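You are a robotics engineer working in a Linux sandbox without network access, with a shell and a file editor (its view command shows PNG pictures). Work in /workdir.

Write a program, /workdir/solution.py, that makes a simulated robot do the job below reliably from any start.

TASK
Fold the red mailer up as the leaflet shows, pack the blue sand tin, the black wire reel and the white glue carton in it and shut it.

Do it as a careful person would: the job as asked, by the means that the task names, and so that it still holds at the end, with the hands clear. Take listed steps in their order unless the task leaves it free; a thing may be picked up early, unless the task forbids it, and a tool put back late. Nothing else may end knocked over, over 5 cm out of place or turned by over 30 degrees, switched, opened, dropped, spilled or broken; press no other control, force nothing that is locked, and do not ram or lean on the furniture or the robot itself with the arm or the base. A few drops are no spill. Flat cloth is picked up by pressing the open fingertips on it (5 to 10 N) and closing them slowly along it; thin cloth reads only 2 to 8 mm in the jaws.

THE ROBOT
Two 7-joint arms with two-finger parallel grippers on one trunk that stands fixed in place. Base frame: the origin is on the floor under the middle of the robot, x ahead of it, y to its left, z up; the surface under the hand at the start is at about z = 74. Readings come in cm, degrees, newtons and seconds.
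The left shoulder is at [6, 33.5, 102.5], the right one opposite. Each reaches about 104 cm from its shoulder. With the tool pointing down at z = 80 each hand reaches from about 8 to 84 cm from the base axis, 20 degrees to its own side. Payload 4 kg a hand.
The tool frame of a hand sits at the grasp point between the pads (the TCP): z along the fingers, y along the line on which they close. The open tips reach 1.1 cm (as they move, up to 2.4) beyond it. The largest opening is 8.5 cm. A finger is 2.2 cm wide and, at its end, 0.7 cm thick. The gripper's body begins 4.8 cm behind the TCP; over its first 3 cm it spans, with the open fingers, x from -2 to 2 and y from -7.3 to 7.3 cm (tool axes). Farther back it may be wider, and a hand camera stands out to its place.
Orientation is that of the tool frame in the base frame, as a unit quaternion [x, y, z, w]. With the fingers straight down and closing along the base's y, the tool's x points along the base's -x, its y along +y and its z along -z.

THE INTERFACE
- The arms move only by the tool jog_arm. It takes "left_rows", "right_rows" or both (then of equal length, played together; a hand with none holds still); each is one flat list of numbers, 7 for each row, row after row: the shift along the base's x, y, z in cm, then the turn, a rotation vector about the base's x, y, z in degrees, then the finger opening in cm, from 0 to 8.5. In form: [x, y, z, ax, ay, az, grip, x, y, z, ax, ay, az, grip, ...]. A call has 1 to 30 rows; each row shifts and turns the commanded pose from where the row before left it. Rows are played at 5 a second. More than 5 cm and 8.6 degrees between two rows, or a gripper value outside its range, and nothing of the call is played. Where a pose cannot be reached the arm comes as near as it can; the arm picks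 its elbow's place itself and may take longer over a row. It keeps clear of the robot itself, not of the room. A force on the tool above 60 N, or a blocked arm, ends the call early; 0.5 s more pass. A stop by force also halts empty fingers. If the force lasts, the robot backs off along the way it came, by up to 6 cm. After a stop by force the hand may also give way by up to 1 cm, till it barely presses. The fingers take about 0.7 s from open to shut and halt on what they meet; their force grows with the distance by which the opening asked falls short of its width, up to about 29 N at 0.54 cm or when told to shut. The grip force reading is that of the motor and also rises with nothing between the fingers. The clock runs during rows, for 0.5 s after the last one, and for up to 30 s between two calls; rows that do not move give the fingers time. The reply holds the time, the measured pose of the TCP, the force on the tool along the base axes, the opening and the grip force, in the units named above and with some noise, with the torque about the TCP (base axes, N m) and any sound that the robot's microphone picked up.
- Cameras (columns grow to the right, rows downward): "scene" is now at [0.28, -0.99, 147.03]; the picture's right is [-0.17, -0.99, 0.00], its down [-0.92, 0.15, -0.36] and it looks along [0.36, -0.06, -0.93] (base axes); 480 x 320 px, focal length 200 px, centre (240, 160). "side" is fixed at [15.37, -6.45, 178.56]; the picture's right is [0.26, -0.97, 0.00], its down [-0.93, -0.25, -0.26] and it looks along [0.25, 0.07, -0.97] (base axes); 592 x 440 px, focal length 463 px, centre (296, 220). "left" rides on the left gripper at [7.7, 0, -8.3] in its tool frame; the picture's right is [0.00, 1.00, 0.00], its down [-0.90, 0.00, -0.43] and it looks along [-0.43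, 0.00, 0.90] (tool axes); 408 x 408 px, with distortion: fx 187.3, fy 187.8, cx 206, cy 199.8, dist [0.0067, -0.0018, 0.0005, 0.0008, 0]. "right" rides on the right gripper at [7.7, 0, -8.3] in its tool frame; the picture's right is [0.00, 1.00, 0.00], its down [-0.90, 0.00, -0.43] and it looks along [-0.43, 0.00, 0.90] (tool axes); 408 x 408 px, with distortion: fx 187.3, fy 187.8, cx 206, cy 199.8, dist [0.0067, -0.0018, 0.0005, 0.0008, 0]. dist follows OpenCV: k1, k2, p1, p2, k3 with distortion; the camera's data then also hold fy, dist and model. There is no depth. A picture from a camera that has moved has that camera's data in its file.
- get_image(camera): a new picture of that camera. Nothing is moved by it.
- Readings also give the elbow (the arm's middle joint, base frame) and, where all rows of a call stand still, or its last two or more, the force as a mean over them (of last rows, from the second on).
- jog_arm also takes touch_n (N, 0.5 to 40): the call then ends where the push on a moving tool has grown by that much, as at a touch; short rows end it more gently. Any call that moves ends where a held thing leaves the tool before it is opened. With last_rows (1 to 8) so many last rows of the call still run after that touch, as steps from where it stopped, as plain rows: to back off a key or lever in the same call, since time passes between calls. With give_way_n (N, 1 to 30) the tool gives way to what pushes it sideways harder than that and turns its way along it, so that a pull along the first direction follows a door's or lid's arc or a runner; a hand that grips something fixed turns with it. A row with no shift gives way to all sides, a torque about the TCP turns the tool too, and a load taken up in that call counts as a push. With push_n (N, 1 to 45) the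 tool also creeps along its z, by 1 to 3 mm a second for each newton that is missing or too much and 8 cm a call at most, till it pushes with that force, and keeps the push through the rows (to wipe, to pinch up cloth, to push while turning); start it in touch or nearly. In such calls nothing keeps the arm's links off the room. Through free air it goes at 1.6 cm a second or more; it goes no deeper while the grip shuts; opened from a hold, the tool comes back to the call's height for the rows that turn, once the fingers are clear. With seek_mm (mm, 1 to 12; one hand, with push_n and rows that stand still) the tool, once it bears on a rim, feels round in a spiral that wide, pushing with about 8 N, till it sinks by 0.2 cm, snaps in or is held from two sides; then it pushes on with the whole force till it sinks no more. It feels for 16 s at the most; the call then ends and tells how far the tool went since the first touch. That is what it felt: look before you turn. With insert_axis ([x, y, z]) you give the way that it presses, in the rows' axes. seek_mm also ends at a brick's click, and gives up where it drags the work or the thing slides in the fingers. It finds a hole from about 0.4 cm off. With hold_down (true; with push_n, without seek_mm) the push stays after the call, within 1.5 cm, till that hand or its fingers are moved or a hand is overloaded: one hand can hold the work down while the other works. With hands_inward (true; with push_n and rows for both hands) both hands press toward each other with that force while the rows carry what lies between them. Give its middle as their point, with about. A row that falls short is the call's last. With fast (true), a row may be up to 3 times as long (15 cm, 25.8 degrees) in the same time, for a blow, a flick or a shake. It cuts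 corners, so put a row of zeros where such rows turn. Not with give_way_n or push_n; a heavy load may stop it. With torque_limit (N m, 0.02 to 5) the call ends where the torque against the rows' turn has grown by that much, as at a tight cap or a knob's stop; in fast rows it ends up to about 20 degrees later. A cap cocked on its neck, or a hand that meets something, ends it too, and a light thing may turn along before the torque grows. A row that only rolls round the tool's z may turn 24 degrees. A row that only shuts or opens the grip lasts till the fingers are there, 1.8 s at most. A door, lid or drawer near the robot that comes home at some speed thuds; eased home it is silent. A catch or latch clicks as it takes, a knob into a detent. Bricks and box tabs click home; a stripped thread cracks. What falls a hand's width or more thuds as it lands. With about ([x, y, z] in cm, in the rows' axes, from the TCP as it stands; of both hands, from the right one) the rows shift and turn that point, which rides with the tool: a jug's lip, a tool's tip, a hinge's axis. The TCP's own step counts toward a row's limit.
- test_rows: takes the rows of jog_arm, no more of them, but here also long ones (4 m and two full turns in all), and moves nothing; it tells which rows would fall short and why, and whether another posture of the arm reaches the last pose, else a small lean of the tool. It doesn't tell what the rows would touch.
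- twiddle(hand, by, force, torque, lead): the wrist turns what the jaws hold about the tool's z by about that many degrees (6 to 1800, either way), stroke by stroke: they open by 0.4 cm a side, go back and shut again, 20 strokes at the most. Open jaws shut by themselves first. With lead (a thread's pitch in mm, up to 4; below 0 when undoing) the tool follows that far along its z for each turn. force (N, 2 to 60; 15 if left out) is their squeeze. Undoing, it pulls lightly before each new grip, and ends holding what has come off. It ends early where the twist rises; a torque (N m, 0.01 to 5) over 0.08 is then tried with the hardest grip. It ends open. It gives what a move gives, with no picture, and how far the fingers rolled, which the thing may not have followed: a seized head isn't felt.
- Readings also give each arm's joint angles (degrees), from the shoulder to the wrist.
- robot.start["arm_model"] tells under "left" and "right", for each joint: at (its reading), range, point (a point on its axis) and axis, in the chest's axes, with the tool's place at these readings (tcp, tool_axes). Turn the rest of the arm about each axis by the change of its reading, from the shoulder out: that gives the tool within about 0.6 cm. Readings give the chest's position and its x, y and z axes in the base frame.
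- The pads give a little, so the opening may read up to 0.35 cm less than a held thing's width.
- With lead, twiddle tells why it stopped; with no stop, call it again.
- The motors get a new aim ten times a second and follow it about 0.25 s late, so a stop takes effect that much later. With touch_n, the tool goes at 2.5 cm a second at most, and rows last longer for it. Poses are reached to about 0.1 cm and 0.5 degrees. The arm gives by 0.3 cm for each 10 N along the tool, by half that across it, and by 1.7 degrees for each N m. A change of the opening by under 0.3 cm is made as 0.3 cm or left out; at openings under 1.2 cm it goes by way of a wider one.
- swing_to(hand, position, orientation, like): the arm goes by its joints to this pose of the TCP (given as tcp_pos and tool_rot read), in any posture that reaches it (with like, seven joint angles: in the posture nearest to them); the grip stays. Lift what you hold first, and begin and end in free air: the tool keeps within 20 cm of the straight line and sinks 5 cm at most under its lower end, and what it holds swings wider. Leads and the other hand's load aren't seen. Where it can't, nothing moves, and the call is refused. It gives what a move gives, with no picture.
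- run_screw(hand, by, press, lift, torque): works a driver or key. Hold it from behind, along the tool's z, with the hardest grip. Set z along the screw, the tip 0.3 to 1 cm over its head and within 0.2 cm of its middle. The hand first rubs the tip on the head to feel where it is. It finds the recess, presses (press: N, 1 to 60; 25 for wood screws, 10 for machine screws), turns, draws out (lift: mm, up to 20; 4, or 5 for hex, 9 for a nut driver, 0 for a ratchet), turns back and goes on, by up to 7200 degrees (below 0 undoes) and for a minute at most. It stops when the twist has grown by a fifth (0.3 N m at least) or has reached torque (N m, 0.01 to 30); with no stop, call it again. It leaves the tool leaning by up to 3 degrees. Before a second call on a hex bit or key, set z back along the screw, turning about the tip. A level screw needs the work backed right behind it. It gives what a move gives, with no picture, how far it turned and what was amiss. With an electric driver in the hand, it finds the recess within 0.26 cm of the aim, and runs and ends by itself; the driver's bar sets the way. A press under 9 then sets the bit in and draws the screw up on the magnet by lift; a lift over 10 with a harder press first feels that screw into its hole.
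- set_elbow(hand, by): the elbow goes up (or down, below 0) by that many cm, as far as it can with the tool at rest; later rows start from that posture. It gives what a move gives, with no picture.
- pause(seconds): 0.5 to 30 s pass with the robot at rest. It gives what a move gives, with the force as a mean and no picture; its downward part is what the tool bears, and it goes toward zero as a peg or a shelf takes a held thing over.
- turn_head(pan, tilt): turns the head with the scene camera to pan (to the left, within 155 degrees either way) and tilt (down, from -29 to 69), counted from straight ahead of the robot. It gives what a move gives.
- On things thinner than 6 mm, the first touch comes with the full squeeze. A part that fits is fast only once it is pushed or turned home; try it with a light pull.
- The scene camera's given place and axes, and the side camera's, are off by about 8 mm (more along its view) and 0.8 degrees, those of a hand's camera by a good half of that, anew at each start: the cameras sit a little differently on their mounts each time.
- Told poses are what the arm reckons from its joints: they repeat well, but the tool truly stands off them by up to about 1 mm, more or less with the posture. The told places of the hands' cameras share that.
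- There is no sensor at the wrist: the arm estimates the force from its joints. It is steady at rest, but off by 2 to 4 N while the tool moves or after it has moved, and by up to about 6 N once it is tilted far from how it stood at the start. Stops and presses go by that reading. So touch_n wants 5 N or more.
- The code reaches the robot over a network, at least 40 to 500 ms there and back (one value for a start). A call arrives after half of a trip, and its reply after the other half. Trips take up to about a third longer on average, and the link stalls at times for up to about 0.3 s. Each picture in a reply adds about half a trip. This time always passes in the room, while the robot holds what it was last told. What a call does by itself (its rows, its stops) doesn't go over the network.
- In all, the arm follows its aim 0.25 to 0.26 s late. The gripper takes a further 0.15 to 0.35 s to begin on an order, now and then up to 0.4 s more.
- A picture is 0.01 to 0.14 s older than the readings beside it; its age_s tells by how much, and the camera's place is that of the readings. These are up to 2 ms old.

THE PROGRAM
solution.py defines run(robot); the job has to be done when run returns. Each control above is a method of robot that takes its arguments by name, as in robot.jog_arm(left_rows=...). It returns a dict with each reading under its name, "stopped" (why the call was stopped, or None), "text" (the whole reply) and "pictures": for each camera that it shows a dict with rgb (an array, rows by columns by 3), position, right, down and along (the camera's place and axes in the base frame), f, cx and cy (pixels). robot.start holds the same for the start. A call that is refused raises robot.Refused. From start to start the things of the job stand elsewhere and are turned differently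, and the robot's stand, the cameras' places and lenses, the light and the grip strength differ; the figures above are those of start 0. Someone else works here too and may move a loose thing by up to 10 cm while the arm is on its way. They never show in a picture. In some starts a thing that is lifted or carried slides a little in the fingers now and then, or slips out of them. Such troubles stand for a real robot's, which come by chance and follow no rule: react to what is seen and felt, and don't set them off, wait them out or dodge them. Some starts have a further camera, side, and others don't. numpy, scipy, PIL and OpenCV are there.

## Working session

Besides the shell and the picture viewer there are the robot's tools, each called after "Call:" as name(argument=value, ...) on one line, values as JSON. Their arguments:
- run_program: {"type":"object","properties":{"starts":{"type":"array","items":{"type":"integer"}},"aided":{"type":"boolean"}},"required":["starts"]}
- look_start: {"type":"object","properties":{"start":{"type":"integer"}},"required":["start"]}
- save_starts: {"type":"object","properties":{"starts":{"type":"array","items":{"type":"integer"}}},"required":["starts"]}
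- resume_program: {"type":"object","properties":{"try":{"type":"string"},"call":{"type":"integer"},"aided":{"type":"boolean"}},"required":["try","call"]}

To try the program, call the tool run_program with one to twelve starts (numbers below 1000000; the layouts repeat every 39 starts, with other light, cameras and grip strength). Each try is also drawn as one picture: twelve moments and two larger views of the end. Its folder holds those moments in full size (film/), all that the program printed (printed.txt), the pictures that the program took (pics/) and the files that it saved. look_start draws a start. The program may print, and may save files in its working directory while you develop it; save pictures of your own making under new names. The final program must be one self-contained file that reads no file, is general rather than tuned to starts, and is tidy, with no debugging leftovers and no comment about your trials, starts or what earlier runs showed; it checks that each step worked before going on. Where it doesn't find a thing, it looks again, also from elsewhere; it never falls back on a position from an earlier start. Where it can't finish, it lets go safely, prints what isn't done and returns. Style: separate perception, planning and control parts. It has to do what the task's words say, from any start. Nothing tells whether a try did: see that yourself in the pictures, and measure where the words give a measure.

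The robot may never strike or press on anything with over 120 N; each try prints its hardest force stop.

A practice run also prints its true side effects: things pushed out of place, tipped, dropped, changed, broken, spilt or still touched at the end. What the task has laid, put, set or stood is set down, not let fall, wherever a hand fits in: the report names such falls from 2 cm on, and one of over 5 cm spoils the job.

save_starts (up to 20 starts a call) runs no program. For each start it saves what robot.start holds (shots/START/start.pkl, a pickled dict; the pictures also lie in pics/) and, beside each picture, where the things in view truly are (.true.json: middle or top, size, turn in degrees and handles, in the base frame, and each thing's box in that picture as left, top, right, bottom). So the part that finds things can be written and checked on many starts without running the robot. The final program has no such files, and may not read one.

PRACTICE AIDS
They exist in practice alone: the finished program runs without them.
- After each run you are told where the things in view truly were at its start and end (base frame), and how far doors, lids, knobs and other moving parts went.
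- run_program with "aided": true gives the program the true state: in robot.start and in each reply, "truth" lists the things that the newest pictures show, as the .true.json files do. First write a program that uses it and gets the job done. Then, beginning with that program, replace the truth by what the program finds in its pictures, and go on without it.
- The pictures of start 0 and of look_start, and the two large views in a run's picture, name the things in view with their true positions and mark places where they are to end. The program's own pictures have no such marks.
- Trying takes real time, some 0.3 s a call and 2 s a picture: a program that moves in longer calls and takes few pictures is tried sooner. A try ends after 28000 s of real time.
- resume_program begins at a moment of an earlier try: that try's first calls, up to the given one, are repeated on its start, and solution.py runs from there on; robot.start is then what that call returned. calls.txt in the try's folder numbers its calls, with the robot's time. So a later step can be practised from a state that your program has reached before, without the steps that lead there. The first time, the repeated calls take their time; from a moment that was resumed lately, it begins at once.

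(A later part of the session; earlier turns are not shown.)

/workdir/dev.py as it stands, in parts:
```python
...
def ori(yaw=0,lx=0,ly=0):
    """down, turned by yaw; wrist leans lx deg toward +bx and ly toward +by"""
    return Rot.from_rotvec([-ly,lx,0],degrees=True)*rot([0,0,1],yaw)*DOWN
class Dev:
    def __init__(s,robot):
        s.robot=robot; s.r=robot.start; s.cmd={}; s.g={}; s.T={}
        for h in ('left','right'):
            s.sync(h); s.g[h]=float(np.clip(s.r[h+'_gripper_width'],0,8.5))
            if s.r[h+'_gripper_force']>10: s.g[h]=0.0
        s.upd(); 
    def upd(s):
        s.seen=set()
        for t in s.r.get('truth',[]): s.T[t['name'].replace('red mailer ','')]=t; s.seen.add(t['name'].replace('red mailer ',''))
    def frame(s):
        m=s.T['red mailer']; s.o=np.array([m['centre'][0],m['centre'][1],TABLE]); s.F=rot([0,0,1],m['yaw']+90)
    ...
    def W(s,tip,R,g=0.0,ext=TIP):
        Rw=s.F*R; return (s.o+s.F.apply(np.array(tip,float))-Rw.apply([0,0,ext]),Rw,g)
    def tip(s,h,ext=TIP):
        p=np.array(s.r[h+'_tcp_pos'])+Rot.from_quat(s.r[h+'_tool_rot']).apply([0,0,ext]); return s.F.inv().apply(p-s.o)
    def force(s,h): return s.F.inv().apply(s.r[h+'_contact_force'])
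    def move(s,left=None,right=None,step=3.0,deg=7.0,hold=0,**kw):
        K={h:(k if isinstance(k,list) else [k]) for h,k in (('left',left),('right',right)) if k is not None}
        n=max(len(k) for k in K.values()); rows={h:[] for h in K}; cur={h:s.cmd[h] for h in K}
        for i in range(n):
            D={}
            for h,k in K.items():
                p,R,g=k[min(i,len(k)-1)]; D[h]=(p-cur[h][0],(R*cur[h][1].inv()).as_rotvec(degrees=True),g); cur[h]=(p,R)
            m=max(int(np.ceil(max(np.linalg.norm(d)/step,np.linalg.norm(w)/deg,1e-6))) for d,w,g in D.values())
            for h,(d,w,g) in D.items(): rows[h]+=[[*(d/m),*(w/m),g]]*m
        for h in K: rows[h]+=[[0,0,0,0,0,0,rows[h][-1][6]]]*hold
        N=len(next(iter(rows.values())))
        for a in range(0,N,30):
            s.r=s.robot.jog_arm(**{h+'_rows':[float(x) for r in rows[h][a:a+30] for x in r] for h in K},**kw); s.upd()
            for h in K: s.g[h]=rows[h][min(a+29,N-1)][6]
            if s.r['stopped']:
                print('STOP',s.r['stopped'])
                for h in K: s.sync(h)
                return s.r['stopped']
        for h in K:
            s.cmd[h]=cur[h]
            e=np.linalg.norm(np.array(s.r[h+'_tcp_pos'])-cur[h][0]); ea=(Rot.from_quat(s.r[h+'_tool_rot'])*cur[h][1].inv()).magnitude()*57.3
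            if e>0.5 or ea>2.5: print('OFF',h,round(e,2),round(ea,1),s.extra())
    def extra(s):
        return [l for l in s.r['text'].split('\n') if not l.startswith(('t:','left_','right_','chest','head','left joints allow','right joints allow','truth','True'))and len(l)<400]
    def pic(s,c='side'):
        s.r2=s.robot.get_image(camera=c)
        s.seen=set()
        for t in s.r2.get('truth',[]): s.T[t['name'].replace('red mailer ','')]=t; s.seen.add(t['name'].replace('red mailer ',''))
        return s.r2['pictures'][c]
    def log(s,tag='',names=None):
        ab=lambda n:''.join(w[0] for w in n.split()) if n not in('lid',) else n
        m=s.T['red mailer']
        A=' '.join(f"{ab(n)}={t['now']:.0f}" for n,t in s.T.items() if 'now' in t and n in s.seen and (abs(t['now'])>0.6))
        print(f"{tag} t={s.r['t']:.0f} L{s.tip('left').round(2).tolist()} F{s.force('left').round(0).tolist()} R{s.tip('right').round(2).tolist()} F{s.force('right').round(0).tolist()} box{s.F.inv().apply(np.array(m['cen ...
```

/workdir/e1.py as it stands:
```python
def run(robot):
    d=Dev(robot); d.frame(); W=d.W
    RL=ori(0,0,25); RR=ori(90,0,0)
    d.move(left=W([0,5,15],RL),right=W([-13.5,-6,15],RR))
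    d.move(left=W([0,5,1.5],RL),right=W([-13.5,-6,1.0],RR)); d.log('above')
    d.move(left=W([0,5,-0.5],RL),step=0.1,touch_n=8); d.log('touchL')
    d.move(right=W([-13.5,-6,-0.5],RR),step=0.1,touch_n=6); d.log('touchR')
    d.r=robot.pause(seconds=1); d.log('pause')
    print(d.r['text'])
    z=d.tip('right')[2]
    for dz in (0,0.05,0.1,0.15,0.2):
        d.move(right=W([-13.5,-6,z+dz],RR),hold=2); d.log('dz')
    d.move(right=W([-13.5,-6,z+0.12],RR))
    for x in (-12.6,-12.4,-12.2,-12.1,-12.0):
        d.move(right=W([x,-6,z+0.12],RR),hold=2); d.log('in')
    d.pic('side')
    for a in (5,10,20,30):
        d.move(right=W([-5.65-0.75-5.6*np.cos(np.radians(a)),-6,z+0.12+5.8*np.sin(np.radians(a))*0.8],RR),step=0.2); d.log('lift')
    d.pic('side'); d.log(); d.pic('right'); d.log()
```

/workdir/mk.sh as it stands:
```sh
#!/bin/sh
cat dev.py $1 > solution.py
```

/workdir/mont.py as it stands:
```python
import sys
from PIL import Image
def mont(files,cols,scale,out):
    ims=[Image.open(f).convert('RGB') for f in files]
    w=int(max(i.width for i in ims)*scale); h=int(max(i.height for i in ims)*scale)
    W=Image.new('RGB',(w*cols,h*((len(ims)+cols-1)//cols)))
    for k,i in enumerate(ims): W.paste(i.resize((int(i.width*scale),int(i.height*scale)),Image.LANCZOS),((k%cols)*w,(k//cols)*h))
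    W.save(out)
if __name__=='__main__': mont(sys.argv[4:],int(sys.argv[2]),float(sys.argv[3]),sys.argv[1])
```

Call:
run_program(starts=[0], aided=true)

```text
start 0: the program ran to its end; ended at 36 s after 23 calls; force stops 0; side effects: none; picture: runs/004_start0/film.png
truly, at the start (base frame, cm): red mailer middle [34.1, 18.1, 74.1], turned -68.0 degrees; blue sand tin middle [34.9, -17.8, 76.5], turned 176.0 degrees; red mailer inside top [34.4, 18.2, 74.3], turned -68.0 degrees; black wire reel middle [34.3, -25.4, 76.3], turned 176.0 degrees; white glue carton middle [33.8, -32.4, 76.3], turned 176.0 degrees; red mailer right lid wing middle [53.7, 14.7, 74.1], turned to 0.0 degrees (shut 90.0, open 0.0); red mailer right back ear middle [46.1, 10.5, 74.1], turned to 0.0 degrees (shut 90.0, open 0.0); red mailer lid middle [49.8, 24.3, 74.1], turned to -0.0 degrees (shut 90.0, open 0.0); mailer leaflet middle [75.7, 19.8, 87.3], turned -92.0 degrees; red mailer back wall middle [42.0, 21.2, 74.1], turned to -0.0 degrees (shut 90.0, open 0.0); red mailer tuck flap middle [57.3, 27.2, 74.1], turned to -0.0 degrees (shut 90.0, open 0.0); red mailer right outer wall middle [38.5, 6.7, 74.1], turned to -0.0 degrees (shut 90.0, open 0.0); red mailer right wall top middle [39.7, 3.6, 74.1], turned to 0.0 degrees (shut 90.0, open 0.0); red mailer right inner wall middle [40.9, 0.7, 74.1], turned to 0.0 degrees (shut 90.0, open 0.0); red mailer left lid wing middle [46.1, 33.9, 74.1], turned to 0.0 degrees (shut 90.0, open 0.0); refill goods board middle [34.4, -25.0, 74.5], turned 176.0 degrees
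truly, at the end (base frame, cm): red mailer middle [34.1, 18.1, 74.1], turned -68.0 degrees; blue sand tin middle [34.9, -17.8, 76.5], turned 176.0 degrees; red mailer inside top [34.4, 18.2, 74.3], turned -68.0 degrees; black wire reel middle [34.3, -25.4, 76.3], turned 176.0 degrees; white glue carton middle [33.8, -32.4, 76.3], turned 176.0 degrees; red mailer left outer wall middle [29.6, 29.5, 74.1], turned to -0.0 degrees (shut 90.0, open 0.0); red mailer left wall top middle [28.4, 32.5, 74.1], turned to 0.0 degrees (shut 90.0, open 0.0); red mailer left back ear middle [37.7, 31.8, 74.1], turned to 0.0 degrees (shut 90.0, open 0.0); red mailer back wall middle [42.0, 21.2, 74.1], turned to -0.0 degrees (shut 90.0, open 0.0); red mailer left front ear middle [22.0, 25.7, 74.1], turned to -0.0 degrees (shut 90.0, open 0.0); red mailer front wall middle [26.1, 14.9, 74.1], turned to 0.0 degrees (shut 90.0, open 0.0); red mailer left inner wall middle [27.2, 35.4, 74.1], turned to 0.0 degrees (shut 90.0, open 0.0); red mailer right front ear middle [30.4, 4.3, 74.1], turned to -0.0 degrees (shut 90.0, open 0.0); red mailer left lid wing middle [46.1, 33.9, 74.1], turned to 0.0 degrees (shut 90.0, open 0.0); red mailer lid middle [49.8, 24.3, 74.1], turned to -0.0 degrees (shut 90.0, open 0.0); red mailer right outer wall middle [38.5, 6.7, 74.1], turned to -0.0 degrees (shut 90.0, open 0.0)
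truly, parts that move: red mailer right lid wing turns from 90 (shut) to 0 (open) degrees: 0 at the start, 0 to 0 on the way, 0 at the end; red mailer right back ear turns from 90 (shut) to 0 (open) degrees: 0 at the start, 0 to 0 on the way, 0 at the end; red mailer lid turns from 90 (shut) to 0 (open) degrees: -0 at the start, -0 to -0 on the way, -0 at the end; red mailer back wall turns from 90 (shut) to 0 (open) degrees: -0 at the start, -0 to -0 on the way, -0 at the end; red mailer tuck flap turns from 90 (shut) to 0 (open) degrees: -0 at the start, -0 to -0 on the way, -0 at the end; red mailer right outer wall turns from 90 (shut) to 0 (open) degrees: -0 at the start, -0 to -0 on the way, -0 at the end; red mailer right wall top turns from 90 (shut) to 0 (open) degrees: 0 at the start, 0 to 0 on the way, 0 at the end; red mailer right inner wall turns from 90 (shut) to 0 (open) degrees: 0 at the start, 0 to 0 on the way, 0 at the end
5]
right_mean force: [0.01, -0.32, 0.5]
right_moment: [0.02, 0.03, 0.0]
right_gripper_width: 0.0
right_gripper_force: 23.3
right_joint angles: [25.6, 63.6, -76.3, 104.1, 66.6, 71.7, 169.5]
right_elbow: [40.2, -17.81, 121.71]
chest position: [-0.01, -0.0, 102.48]
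chest axes: [[1.0, 0.0, 0.0], [0.0, 1.0, 0.0], [0.0, 0.0, 1.0]]
head pan, tilt: [-9.6, 68.8]
OFF right 5.6 0.1 []
dz t=18 L[0.26, 4.95, 6.79] F[0.0, 1.0, 2.0] R[-13.53, -6.07, 10.69] F[0.0, 0.0, 0.0] box[0.0, 0.0, 0.1],-68,0 
OFF right 5.64 0.1 []
dz t=19 L[0.27, 4.96, 6.79] F[0.0, 1.0, 1.0] R[-13.55, -6.1, 10.78] F[0.0, 0.0, -0.0] box[0.0, 0.0, 0.1],-68,0 
OFF right 5.58 0.1 []
dz t=20 L[0.27, 4.96, 6.79] F[1.0, 1.0, 1.0] R[-13.56, -6.09, 10.77] F[0.0, 0.0, -0.0] box[0.0, 0.0, 0.1],-68,0 
OFF right 5.64 0.1 []
dz t=22 L[0.27, 4.96, 6.79] F[0.0, 1.0, 1.0] R[-13.54, -6.07, 10.88] F[-0.0, 0.0, -0.0] box[0.0, 0.0, 0.1],-68,0 
OFF right 5.58 0.1 []
dz t=23 L[0.27, 4.96, 6.79] F[0.0, 1.0, 1.0] R[-13.54, -6.07, 10.87] F[-0.0, 0.0, -0.0] box[0.0, 0.0, 0.1],-68,0 
OFF right 5.57 0.1 []
OFF right 5.57 0.1 []
in t=25 L[0.27, 4.96, 6.79] F[0.0, 1.0, 1.0] R[-12.64, -6.1, 10.78] F[0.0, -1.0, 0.0] box[0.0, 0.0, 0.1],-68,0 
OFF right 5.56 0.1 []
in t=26 L[0.27, 4.96, 6.79] F[0.0, 1.0, 1.0] R[-12.42, -6.11, 10.77] F[-0.0, 0.0, 0.0] box[0.0, 0.0, 0.1],-68,0 
OFF right 5.58 0.1 []
in t=27 L[0.27, 4.96, 6.79] F[0.0, 1.0, 1.0] R[-12.26, -6.15, 10.79] F[-1.0, 1.0, -0.0] box[0.0, 0.0, 0.1],-68,0 
OFF right 5.6 0.1 []
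in t=28 L[0.27, 4.96, 6.79] F[0.0, 1.0, 1.0] R[-12.12, -6.11, 10.81] F[-0.0, -0.0, -0.0] box[0.0, 0.0, 0.1],-68,0 
OFF right 5.6 0.1 []
in t=30 L[0.27, 4.96, 6.79] F[0.0, 1.0, 1.0] R[-12.02, -6.09, 10.81] F[1.0, -1.0, 0.0] box[0.0, 0.0, 0.1],-68,0 
OFF right 5.59 0.1 []
lift t=31 L[0.27, 4.96, 6.79] F[0.0, 1.0, 1.0] R[-12.0, -6.12, 11.2] F[0.0, -1.0, -0.0] box[0.0, 0.0, 0.1],-68,0 
OFF right 5.61 0.1 []
lift t=32 L[0.27, 4.96, 6.79] F[1.0, 1.0, 1.0] R[-11.92, -6.1, 11.62] F[0.0, -0.0, -0.0] box[0.0, 0.0, 0.1],-68,0 
OFF right 5.55 0.1 []
lift t=34 L[0.27, 4.96, 6.79] F[0.0, 1.0, 1.0] R[-11.64, -6.16, 12.34] F[-1.0, 1.0, -1.0] box[0.0, 0.0, 0.1],-68,0 
OFF right 5.62 0.1 []
lift t=36 L[0.27, 4.96, 6.79] F[0.0, 1.0, 1.0] R[-11.25, -6.09, 13.15] F[-0.0, -0.0, 0.0] box[0.0, 0.0, 0.1],-68,0 
 t=36 L[0.27, 4.96, 6.79] F[0.0, 1.0, 1.0] R[-11.25, -6.09, 13.15] F[-0.0, -0.0, 0.0] box[0.0, 0.0, 0.1],-68,0 
 t=36 L[0.27, 4.96, 6.79] F[0.0, 1.0, 1.0] R[-11.25, -6.09, 13.15] F[-0.0, -0.0, 0.0] box[0.0, 0.0, 0.1],-68,0
```

```bash
cd /workdir; head -20 runs/004_start0/printed.txt | cut -c1-600; ls runs/004_start0/pics runs/004_start0/film; python3 mont.py v/a.png 2 1 $(ls runs/004_start0/pics/*side.png | tail -1) $(ls runs/004_start0/film/* | tail -1)
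```

```text
OFF left 7.09 0.3 ['left hand out of reach, approached as far as the arm can: row 3 (row 3: joint 4 at its end (1 is at the shoulder); short by 1.6 cm and 0.0 degrees)']
OFF right 5.54 0.0 ['left hand out of reach, approached as far as the arm can: row 3 (row 3: joint 4 at its end (1 is at the shoulder); short by 1.6 cm and 0.0 degrees)']
above t=5 L[0.0, 4.92, 8.58] F[-1.0, 1.0, 1.0] R[-13.56, -6.09, 6.54] F[-1.0, 1.0, 1.0] box[0.0, 0.0, 0.1],-68,0  left hand out of reach, approached as far as the arm can: row 3 (row 3: joint 4 at its end (1 is at the shoulder); short by 1.6 cm and 0.0 degrees)
OFF left 7.3 0.8 []
touchL t=11 L[0.26, 4.96, 6.79] F[0.0, 1.0, 1.0] R[-13.52, -6.09, 6.59] F[-0.0, 1.0, 1.0] box[0.0, 0.0, 0.1],-68,0 
OFF right 5.57 0.1 []
touchR t=15 L[0.27, 4.96, 6.79] F[0.0, 1.0, 1.0] R[-13.55, -6.06, 5.07] F[-0.0, -0.0, 0.0] box[0.0, 0.0, 0.1],-68,0 
pause t=16 L[0.27, 4.96, 6.79] F[0.0, 1.0, 1.0] R[-13.53, -6.07, 5.09] F[-0.0, -0.0, 0.0] box[0.0, 0.0, 0.1],-68,0 
t: 16.4
left_tcp_pos: [32.14, 23.73, 82.97]
left_tool_rot: [-0.187, 0.959, -0.21, 0.035]
left_contact_force: [0.0, 1.0, 1.4]
left_mean force: [-0.01, 1.03, 1.38]
left_moment: [0.07, 0.06, -0.04]
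left_gripper_width: 0.0
left_gripper_force: 16.6
left_joint angles: [-58.0, 58.2, -86.0, 145.0, 81.4, 38.4, 70.9]
left_elbow: [23.79, 63.6, 125.2]
right_tcp_pos: [23.83, 7.4, 81.49]
right_tool_rot: [0.829, -0.559, 0.0, -0.001]
runs/004_start0/film:
00_0s.png
01_5s.png
02_5s.png
03_11s.png
04_16s.png
05_16s.png
06_22s.png
07_22s.png
08_27s.png
09_32s.png
10_32s.png
11_36s.png

runs/004_start0/pics:
000_left.json
000_left.png
000_right.json
000_right.png
000_scene.json
000_scene.png
000_side.json
000_side.png
022_side.json
022_side.png
028_side.json
028_side.png
029_right.json
029_right.png
```

View /workdir/v/a.png

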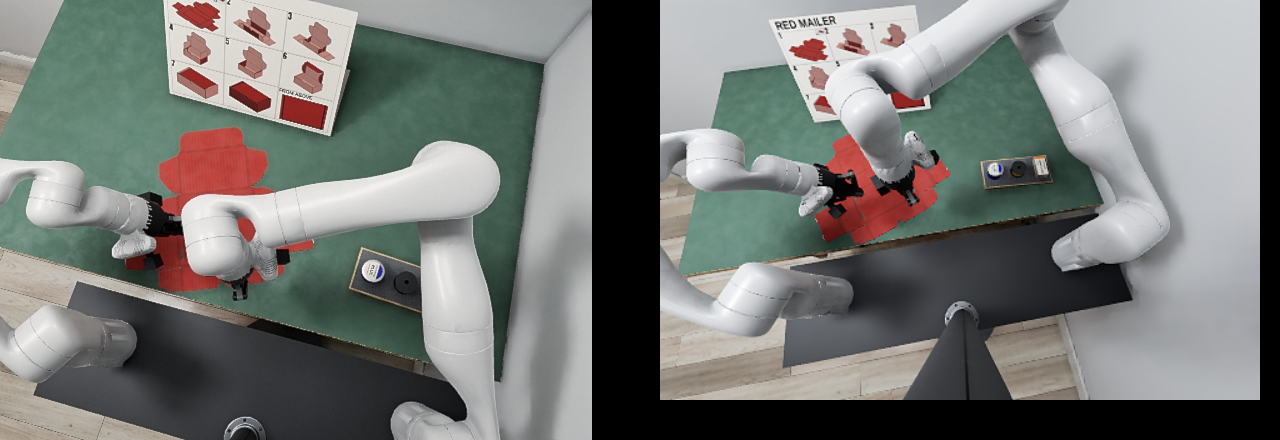

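```bash
cd /workdir; python3 - <<'E'
s=open('dev.py').read()
s=s.replace("""            if s.r['stopped']:
                print('STOP',s.r['stopped'])""","""            if s.r['stopped'] or 'out of reach' in s.r['text']:
                print('STOP',s.r['stopped'],s.extra())""").replace("return s.r['stopped']","return s.r['stopped'] or 'reach'")
s=s.replace(", *s.extra())",")")
s=s.replace("""        for h in K:
            s.cmd[h]=cur[h]""","""        if s.extra(): print('  >>',s.extra())
        for h in K:
            s.cmd[h]=cur[h]""").replace("round(ea,1),s.extra())","round(ea,1))")
open('dev.py','w').write(s)
s=open('e1.py').read().replace("    print(d.r['text'])\n","")
open('e1.py','w').write(s)
E
./mk.sh e1.py
```

```text
(no output)
```

Call:
run_program(starts=[38], aided=true)

```text
start 38: the program ran to its end; ended at 32 s after 23 calls; force stops 0; side effects: kit box is still touched; picture: runs/005_start38/film.png
truly, at the start (base frame, cm): red mailer middle [54.8, 10.7, 74.1], turned -84.0 degrees; blue sand tin middle [48.9, -29.7, 76.5], turned -40.0 degrees; red mailer inside top [55.2, 10.7, 74.3], turned -84.0 degrees; black wire reel middle [53.8, -23.9, 76.3], turned -40.0 degrees; white glue carton middle [58.4, -18.5, 76.3], turned -40.0 degrees; refill goods board middle [53.5, -24.2, 74.5], turned -40.0 degrees; red mailer left outer wall middle [53.5, 22.8, 74.1], turned to -0.0 degrees (shut 90.0, open 0.0); red mailer left front ear middle [45.3, 21.2, 74.1], turned to -0.0 degrees (shut 90.0, open 0.0); red mailer left wall top middle [53.2, 26.0, 74.1], turned to 0.0 degrees (shut 90.0, open 0.0); red mailer left inner wall middle [52.9, 29.2, 74.1], turned to 0.0 degrees (shut 90.0, open 0.0); red mailer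 front wall middle [46.4, 9.7, 74.1], turned to 0.0 degrees (shut 90.0, open 0.0); red mailer left back ear middle [62.0, 23.0, 74.1], turned to 0.0 degrees (shut 90.0, open 0.0); red mailer back wall middle [63.4, 11.6, 74.1], turned to -0.0 degrees (shut 90.0, open 0.0); red mailer left lid wing middle [70.7, 22.7, 74.1], turned to 0.0 degrees (shut 90.0, open 0.0); red mailer right front ear middle [47.7, -1.7, 74.1], turned to -0.0 degrees (shut 90.0, open 0.0); red mailer right outer wall middle [56.1, -1.5, 74.1], turned to -0.0 degrees (shut 90.0, open 0.0)
truly, at the end (base frame, cm): red mailer middle [54.8, 10.7, 74.1], turned -84.0 degrees; blue sand tin middle [48.9, -29.7, 76.5], turned -40.0 degrees; red mailer inside top [55.2, 10.7, 74.3], turned -84.0 degrees; black wire reel middle [53.8, -23.9, 76.3], turned -40.0 degrees; white glue carton middle [58.4, -18.5, 76.3], turned -40.0 degrees; red mailer left outer wall middle [53.5, 22.8, 74.1], turned to 0.0 degrees (shut 90.0, open 0.0); red mailer right front ear middle [47.7, -1.7, 74.1], turned to 0.0 degrees (shut 90.0, open 0.0); red mailer front wall middle [46.4, 9.7, 74.1], turned to 0.0 degrees (shut 90.0, open 0.0); red mailer left wall top middle [53.2, 26.1, 74.1], turned to -0.0 degrees (shut 90.0, open 0.0); red mailer left back ear middle [62.0, 23.0, 74.2], turned to 0.0 degrees (shut 90.0, open 0.0); red mailer left front ear middle [45.2, 21.2, 74.2], turned to 0.0 degrees (shut 90.0, open 0.0); red mailer back wall middle [63.4, 11.6, 74.1], turned to -0.0 degrees (shut 90.0, open 0.0); red mailer left inner wall middle [52.9, 29.2, 74.1], turned to 0.0 degrees (shut 90.0, open 0.0); red mailer right outer wall middle [56.1, -1.5, 74.1], turned to -0.0 degrees (shut 90.0, open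 0.0); red mailer right wall top middle [56.5, -4.7, 74.1], turned to 0.0 degrees (shut 90.0, open 0.0); red mailer right inner wall middle [56.8, -7.9, 74.1], turned to 0.0 degrees (shut 90.0, open 0.0)
truly, parts that move: red mailer left outer wall turns from 90 (shut) to 0 (open) degrees: -0 at the start, -0 to -0 on the way, 0 at the end; red mailer left front ear turns from 90 (shut) to 0 (open) degrees: -0 at the start, -0 to -0 on the way, 0 at the end; red mailer left wall top turns from 90 (shut) to 0 (open) degrees: 0 at the start, 0 to 0 on the way, -0 at the end; red mailer left inner wall turns from 90 (shut) to 0 (open) degrees: 0 at the start, 0 to 0 on the way, 0 at the end; red mailer front wall turns from 90 (shut) to 0 (open) degrees: 0 at the start, 0 to 0 on the way, 0 at the end; red mailer left back ear turns from 90 (shut) to 0 (open) degrees: 0 at the start, 0 to 0 on the way, 0 at the end; red mailer back wall turns from 90 (shut) to 0 (open) degrees: -0 at the start, -0 to -0 on the way, -0 at the end; red mailer left lid wing turns from 90 (shut) to 0 (open) degrees: 0 at the start, 0 to 0 on the way, 0 at the end

touchL t=9 L[0.05, 4.98, 0.39] F[-1.0, 1.0, 5.0] R[-13.57, -6.04, 0.96] F[0.0, 0.0, -1.0] box[0.0, 0.0, 0.1],-84,0 
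STOP stopped in row 12 (right hand): the force on the tool changed by as much as was asked; the commanded pose now lies on the row's line, as far along as the tool got ["stopped in row 12 (right hand): the force on the tool changed by as much as was asked; the commanded pose now lies on the row's line, as far along as the tool got"]
touchR t=12 L[0.05, 4.98, 0.4] F[-1.0, 1.0, 4.0] R[-13.61, -6.06, -0.03] F[-1.0, -1.0, 2.0] box[0.0, 0.0, 0.1],-84,0 
pause t=14 L[0.05, 4.98, 0.4] F[-1.0, 1.0, 3.0] R[-13.61, -6.06, -0.03] F[-2.0, -1.0, 2.0] box[0.0, 0.0, 0.1],-84,0 
dz t=15 L[0.05, 4.98, 0.4] F[-1.0, 1.0, 3.0] R[-13.49, -5.99, -0.04] F[-1.0, -1.0, 2.0] box[0.0, 0.0, 0.1],-84,0 
dz t=16 L[0.05, 4.98, 0.4] F[-1.0, 1.0, 3.0] R[-13.49, -5.98, -0.04] F[-1.0, -1.0, 2.0] box[0.0, 0.0, 0.1],-84,0 
dz t=17 L[0.05, 4.98, 0.4] F[-1.0, 1.0, 3.0] R[-13.49, -5.99, 0.07] F[-1.0, -1.0, 1.0] box[0.0, 0.0, 0.1],-84,0 
dz t=19 L[0.05, 4.98, 0.4] F[-1.0, 1.0, 3.0] R[-13.49, -6.0, 0.06] F[-1.0, -1.0, 1.0] box[0.0, 0.0, 0.1],-84,0 
dz t=20 L[0.05, 4.98, 0.4] F[-1.0, 1.0, 3.0] R[-13.49, -6.0, 0.16] F[-2.0, -0.0, 2.0] box[0.0, 0.0, 0.1],-84,0 
in t=22 L[0.05, 4.98, 0.4] F[-1.0, 1.0, 3.0] R[-12.58, -6.03, 0.05] F[-1.0, 0.0, 0.0] box[0.0, 0.0, 0.1],-84,0 
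in t=23 L[0.05, 4.98, 0.4] F[-1.0, 1.0, 3.0] R[-12.38, -6.0, 0.08] F[-2.0, -1.0, -1.0] box[0.0, 0.0, 0.1],-84,0 
in t=24 L[0.05, 4.98, 0.4] F[-1.0, 1.0, 3.0] R[-12.17, -6.04, 0.09] F[-0.0, -1.0, -0.0] box[0.0, 0.0, 0.1],-84,0 
in t=25 L[0.05, 4.98, 0.4] F[-1.0, 1.0, 3.0] R[-12.04, -5.99, 0.06] F[0.0, -1.0, 1.0] box[0.0, 0.0, 0.1],-84,0 
in t=26 L[0.05, 4.98, 0.41] F[-1.0, 1.0, 3.0] R[-11.94, -5.96, 0.13] F[-1.0, 0.0, 3.0] box[0.0, 0.0, 0.1],-84,0 
lift t=27 L[0.05, 4.98, 0.4] F[-1.0, 1.0, 3.0] R[-11.94, -6.02, 0.51] F[-2.0, 1.0, -1.0] box[0.0, 0.0, 0.1],-84,0 
lift t=29 L[0.05, 4.98, 0.4] F[-1.0, 1.0, 3.0] R[-11.83, -6.02, 0.86] F[-2.0, 2.0, -1.0] box[0.0, 0.0, 0.1],-84,0 
lift t=30 L[0.05, 4.98, 0.4] F[-1.0, 1.0, 3.0] R[-11.6, -5.95, 1.63] F[-2.0, 0.0, -0.0] box[0.0, 0.0, 0.1],-84,0 
lift t=32 L[0.05, 4.98, 0.4] F[-1.0, 1.0, 3.0] R[-11.21, -5.94, 2.44] F[-1.0, -0.0, -2.0] box[0.0, 0.0, 0.1],-84,0 
 t=32 L[0.05, 4.98, 0.4] F[-1.0, 1.0, 3.0] R[-11.21, -5.94, 2.44] F[-1.0, -0.0, -2.0] box[0.0, 0.0, 0.1],-84,0 
 t=32 L[0.05, 4.98, 0.4] F[-1.0, 1.0, 3.0] R[-11.21, -5.94, 2.44] F[-1.0, -0.0, -2.0] box[0.0, 0.0, 0.1],-84,0
```

```bash
cd /workdir; python3 mont.py v/a.png 2 1.5 $(ls runs/005_start38/pics/*right.png | tail -1) $(ls runs/003_start0/pics/*left.png | tail -1); python3 -c "
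from PIL import Image
print(Image.open('runs/005_start38/film.png').size)"
```

```text
(1280, 1000)
```

View /workdir/v/a.png

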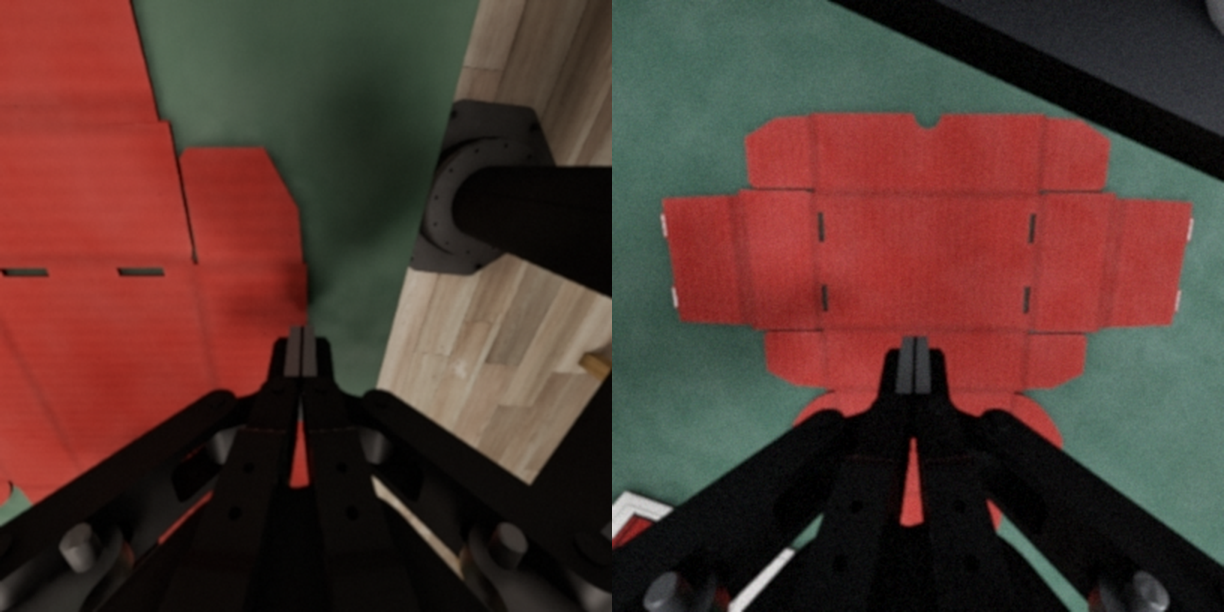

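View /workdir/runs/005_start38/film.png

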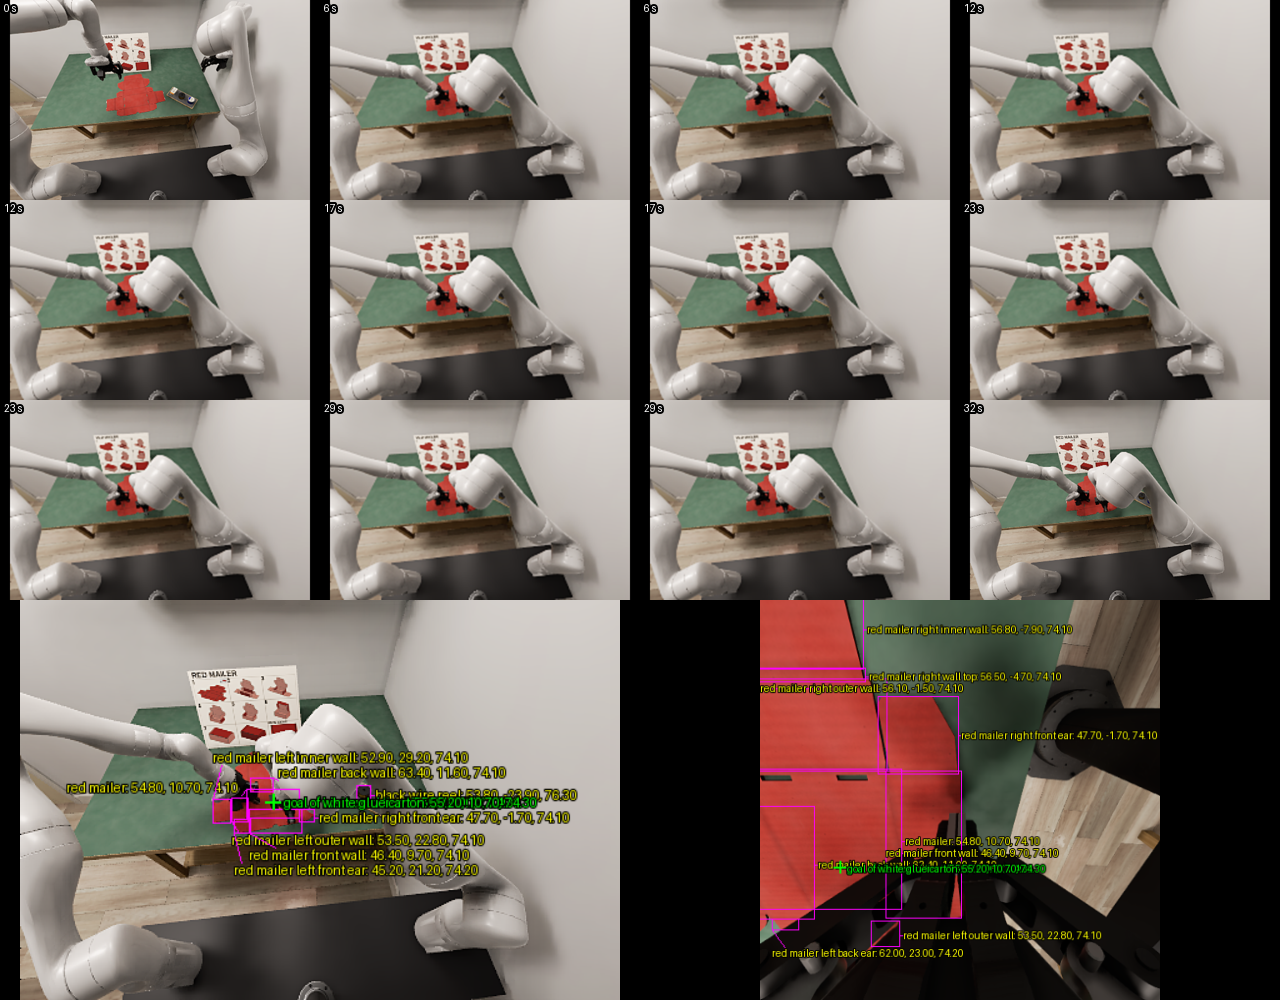

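```bash
cd /workdir; python3 - <<'E'
s=open('dev.py').read()
s=s.replace("print('STOP',s.r['stopped'],s.extra())","print('STOP',(s.r['stopped'] or str(s.extra()))[:40 if 'as much as was asked' in (s.r['stopped'] or '') else 300])")
s=s.replace("""L{s.tip('left').round(2).tolist()} F{s.force('left').round(0).tolist()} R{s.tip('right').round(2).tolist()} F{s.force('right').round(0).tolist()} box{s.F.inv().apply(np.array(m['centre'])-s.o).round(1).tolist()},""","""L{fm(s.tip('left'),2)} F{fm(s.force('left'),0)} R{fm(s.tip('right'),2)} F{fm(s.force('right'),0)} box{fm(s.F.inv().apply(np.array(m['centre'])-s.o),1)},""")
s=s.replace("class Dev:","def fm(v,n): return '('+','.join(f'{x+0.0:.{n}f}'.replace('-0,','0,') for x in np.round(v,n)+0.0)+')'\nclass Dev:")
open('dev.py','w').write(s)
E
cat > e1.py <<'E'
def run(robot):
    d=Dev(robot); d.frame(); W=d.W
    RL=ori(0,0,25); RR=ori(0,0,0)
    d.move(left=W([0,5,15],RL),right=W([-13.5,-6,15],RR))
    d.move(left=W([0,5,1.0],RL),right=W([-13.5,-6,1.0],RR)); d.log('above')
    d.move(left=W([0,5,-0.1],RL),step=0.2); d.log('touchL')
    d.move(right=W([-13.5,-6,0.07],RR)); d.log('touchR')
    for x in (-12.7,-12.6,-12.5,-12.4,-12.3):
        d.move(right=W([x,-6,0.07],RR),hold=2); d.log('in')
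    for a in (3,6,10,20,30,45):
        d.move(right=W([-5.65-1.1-5.55*np.cos(np.radians(a)),-6,0.07+5.8*np.sin(np.radians(a))*0.9],RR),step=0.2); d.log('lift')
    d.pic('side'); d.log(); d.pic('right'); d.log()
    d.move(right=W([-5.65-1.1,-6,4],RR),step=0.5); d.log('90')
    d.move(right=W([-14,-6,4],RR),step=0.5); d.log('back')
    d.r=robot.pause(seconds=5); d.upd(); d.log('5s')
    d.pic('right'); d.log()
E
./mk.sh e1.py
```

```text
(no output)
```

Call:
run_program(starts=[38], aided=true)

```text
start 38: the program ran to its end; ended at 33 s after 21 calls; force stops 0; side effects: kit box is still touched; picture: runs/006_start38/film.png
truly, at the start (base frame, cm): red mailer middle [54.8, 10.7, 74.1], turned -84.0 degrees; blue sand tin middle [48.9, -29.7, 76.5], turned -40.0 degrees; red mailer inside top [55.2, 10.7, 74.3], turned -84.0 degrees; black wire reel middle [53.8, -23.9, 76.3], turned -40.0 degrees; white glue carton middle [58.4, -18.5, 76.3], turned -40.0 degrees; refill goods board middle [53.5, -24.2, 74.5], turned -40.0 degrees; red mailer left outer wall middle [53.5, 22.8, 74.1], turned to -0.0 degrees (shut 90.0, open 0.0); red mailer left front ear middle [45.3, 21.2, 74.1], turned to -0.0 degrees (shut 90.0, open 0.0); red mailer left wall top middle [53.2, 26.0, 74.1], turned to 0.0 degrees (shut 90.0, open 0.0); red mailer left inner wall middle [52.9, 29.2, 74.1], turned to 0.0 degrees (shut 90.0, open 0.0); red mailer front wall middle [46.4, 9.7, 74.1], turned to 0.0 degrees (shut 90.0, open 0.0); red mailer left back ear middle [62.0, 23.0, 74.1], turned to 0.0 degrees (shut 90.0, open 0.0); red mailer back wall middle [63.4, 11.6, 74.1], turned to -0.0 degrees (shut 90.0, open 0.0); red mailer left lid wing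 middle [70.7, 22.7, 74.1], turned to 0.0 degrees (shut 90.0, open 0.0); red mailer right front ear middle [47.7, -1.7, 74.1], turned to -0.0 degrees (shut 90.0, open 0.0); red mailer right outer wall middle [56.1, -1.5, 74.1], turned to -0.0 degrees (shut 90.0, open 0.0)
truly, at the end (base frame, cm): red mailer middle [54.9, 10.6, 74.1], turned -84.0 degrees; blue sand tin middle [48.9, -29.7, 76.5], turned -40.0 degrees; red mailer inside top [55.3, 10.7, 74.3], turned -84.0 degrees; black wire reel middle [53.8, -23.9, 76.3], turned -40.0 degrees; white glue carton middle [58.4, -18.5, 76.3], turned -40.0 degrees; red mailer left outer wall middle [53.6, 22.8, 74.1], turned to 0.0 degrees (shut 90.0, open 0.0); red mailer left wall top middle [53.2, 26.0, 74.2], turned to -0.0 degrees (shut 90.0, open 0.0); red mailer right front ear middle [47.8, -1.7, 74.2], turned to 0.1 degrees (shut 90.0, open 0.0); red mailer front wall middle [46.5, 9.7, 74.2], turned to 0.9 degrees (shut 90.0, open 0.0); red mailer left back ear middle [62.0, 23.0, 74.2], turned to 0.0 degrees (shut 90.0, open 0.0); red mailer left front ear middle [45.3, 21.1, 74.2], turned to 0.0 degrees (shut 90.0, open 0.0); red mailer back wall middle [63.4, 11.6, 74.2], turned to 0.0 degrees (shut 90.0, open 0.0); red mailer left inner wall middle [52.9, 29.2, 74.2], turned to -0.0 degrees (shut 90.0, open 0.0); red mailer right outer wall middle [56.3, -1.5, 74.2], turned to 0.0 degrees (shut 90.0, open 0.0); red mailer left lid wing middle [70.7, 22.8, 74.2], turned to 0.0 degrees (shut 90.0, open 0.0); red mailer lid middle [71.8, 12.5, 74.2], turned to -0.0 degrees (shut 90.0, open 0.0)
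truly, parts that move: red mailer left outer wall turns from 90 (shut) to 0 (open) degrees: -0 at the start, -0 to -0 on the way, 0 at the end; red mailer left front ear turns from 90 (shut) to 0 (open) degrees: -0 at the start, -0 to -0 on the way, 0 at the end; red mailer left wall top turns from 90 (shut) to 0 (open) degrees: 0 at the start, 0 to 0 on the way, -0 at the end; red mailer left inner wall turns from 90 (shut) to 0 (open) degrees: 0 at the start, 0 to 0 on the way, -0 at the end; red mailer front wall turns from 90 (shut) to 0 (open) degrees: 0 at the start, 0 to 0.9 on the way, 0.9 at the end; red mailer left back ear turns from 90 (shut) to 0 (open) degrees: 0 at the start, 0 to 0 on the way, 0 at the end; red mailer back wall turns from 90 (shut) to 0 (open) degrees: -0 at the start, -0 to -0 on the way, 0 at the end; red mailer left lid wing turns from 90 (shut) to 0 (open) degrees: 0 at the start, 0 to 0 on the way, 0 at the end
above t=6 L(0.03,5.03,0.97) F(-2,2,2) R(-13.56,-6.09,0.93) F(0,1,-1) box(0.0,0.0,0.1),-84,0 
touchL t=7 L(0.05,5.01,0.34) F(-5,2,11) R(-13.57,-6.07,0.97) F(0,1,-1) box(0.0,0.0,0.1),-84,0 
touchR t=8 L(0.05,5.01,0.34) F(-5,2,11) R(-13.60,-6.04,0.01) F(-2,2,0) box(0.0,0.0,0.1),-84,0 
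in t=9 L(0.05,5.01,0.34) F(-5,2,11) R(-12.79,-6.09,0.06) F(-1,1,1) box(0.0,0.0,0.1),-84,0 
in t=10 L(0.05,5.01,0.34) F(-5,2,11) R(-12.70,-6.02,0.07) F(-1,1,2) box(0.0,0.0,0.1),-84,0 
in t=12 L(0.05,5.01,0.34) F(-5,2,11) R(-12.62,-6.04,0.08) F(-1,1,2) box(0.0,-0.1,0.1),-84,0 
in t=13 L(0.05,5.01,0.34) F(-5,2,11) R(-12.51,-6.06,0.10) F(-1,2,1) box(0.0,-0.1,0.1),-84,0 
in t=14 L(0.07,5.00,0.34) F(-4,2,11) R(-12.46,-6.09,0.10) F(-3,1,1) box(0.1,-0.1,0.1),-84,0 
lift t=15 L(0.10,5.00,0.34) F(-4,2,10) R(-12.37,-6.06,0.34) F(-1,1,0) box(0.1,0.0,0.1),-84,0 fw=1
lift t=16 L(0.10,5.00,0.34) F(-4,2,10) R(-12.36,-6.10,0.65) F(0,0,-1) box(0.1,0.0,0.1),-84,0 fw=1
lift t=17 L(0.10,5.00,0.34) F(-4,2,10) R(-12.25,-6.08,1.01) F(-1,1,-1) box(0.1,-0.1,0.1),-84,0 fw=1
lift t=18 L(0.10,5.00,0.34) F(-4,2,10) R(-12.04,-6.05,1.85) F(-2,1,-2) box(0.1,-0.1,0.1),-84,0 fw=1
lift t=20 L(0.10,5.00,0.34) F(-4,2,10) R(-11.62,-6.04,2.67) F(-2,1,0) box(0.1,-0.1,0.1),-84,0 fw=1
lift t=22 L(0.10,5.00,0.34) F(-4,2,10) R(-10.70,-6.06,3.76) F(0,2,1) box(0.1,-0.1,0.1),-84,0 fw=1
 t=22 L(0.10,5.00,0.34) F(-4,2,10) R(-10.70,-6.06,3.76) F(0,2,1) box(0.1,-0.1,0.1),-84,0 fw=1
 t=22 L(0.10,5.00,0.34) F(-4,2,10) R(-10.70,-6.06,3.76) F(0,2,1) box(0.1,-0.1,0.1),-84,0 fw=1
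90 t=24 L(0.11,5.02,0.33) F(-4,2,10) R(-6.75,-6.10,3.95) F(-1,1,0) box(0.1,-0.1,0.1),-84,0 fw=1
back t=28 L(0.11,5.01,0.33) F(-4,2,10) R(-14.03,-6.07,3.99) F(0,0,-1) box(0.1,-0.1,0.1),-84,0 fw=1
5s t=33 L(0.11,5.01,0.33) F(-4,2,10) R(-14.02,-6.07,3.97) F(0,0,-1) box(0.1,-0.1,0.1),-84,0 fw=1
 t=33 L(0.11,5.01,0.33) F(-4,2,10) R(-14.02,-6.07,3.97) F(0,0,-1) box(0.1,-0.1,0.1),-84,0 fw=1
```

```bash
cd /workdir; cat > e1.py <<'E'
def run(robot):
    d=Dev(robot); d.frame(); W=d.W
    RL=ori(0,0,25); RR=ori(0,0,0)
    d.move(left=W([0,5,15],RL),right=W([-13.5,-6,15],RR))
    d.move(left=W([0,5,1.0],RL),right=W([-13.5,-6,1.0],RR))
    d.move(left=W([0,5,-0.4],RL),step=0.2); d.log('touchL')
    ok=False
    for yaw,half,pre,z0 in ((0,1.1,0.4,0.0),(0,1.1,0.7,0.0),(90,0.6,0.5,0.0),(90,0.6,0.8,0.0)):
        RR=ori(yaw,0,0)
        ex=d.F.inv().apply(np.array(d.T['red mailer']['centre'])-d.o)[0]
        d.move(right=[W([ex-13.5,-6,2],RR),W([ex-13.5,-6,0.5],RR)])
        d.move(right=W([ex-13.5,-6,z0],RR),step=0.2)
        d.move(right=W([ex-11.42-half+pre,-6,z0],RR),step=0.2); d.log(f'in {yaw} {pre}')
        for a in (2,4,8,14):
            d.move(right=W([ex-5.65-half+pre-5.77*np.cos(np.radians(a)),-6,z0+5.8*np.sin(np.radians(a))],RR),step=0.1); d.log(' lift')
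        if d.T['front wall']['now']>6: ok=True; break
    if not ok: return
    d.move(right=W([ex-5.65-half-4.5,-6,1.4],RR),step=0.3); d.log('x')
    d.move(right=W([ex-5.65-half-3.5,-6,2],RR),step=0.3); d.log('x')
    d.move(right=W([ex-14,-6,2],RR),step=0.5); d.log('back')
    d.move(right=W([ex-14,-6,0.5],RR),step=0.5)
    d.move(right=[W([ex-5.65-half-3.5,-6,0.7],RR),W([-5.65-half,-6,4],RR)],step=0.5); d.log('90')
    d.move(right=W([-14,-6,4],RR),step=0.5); d.log('back')
    d.r=robot.pause(seconds=5); d.upd(); d.log('5s')
    d.pic('right'); d.log()
E
./mk.sh e1.py
```

```text
(no output)
```

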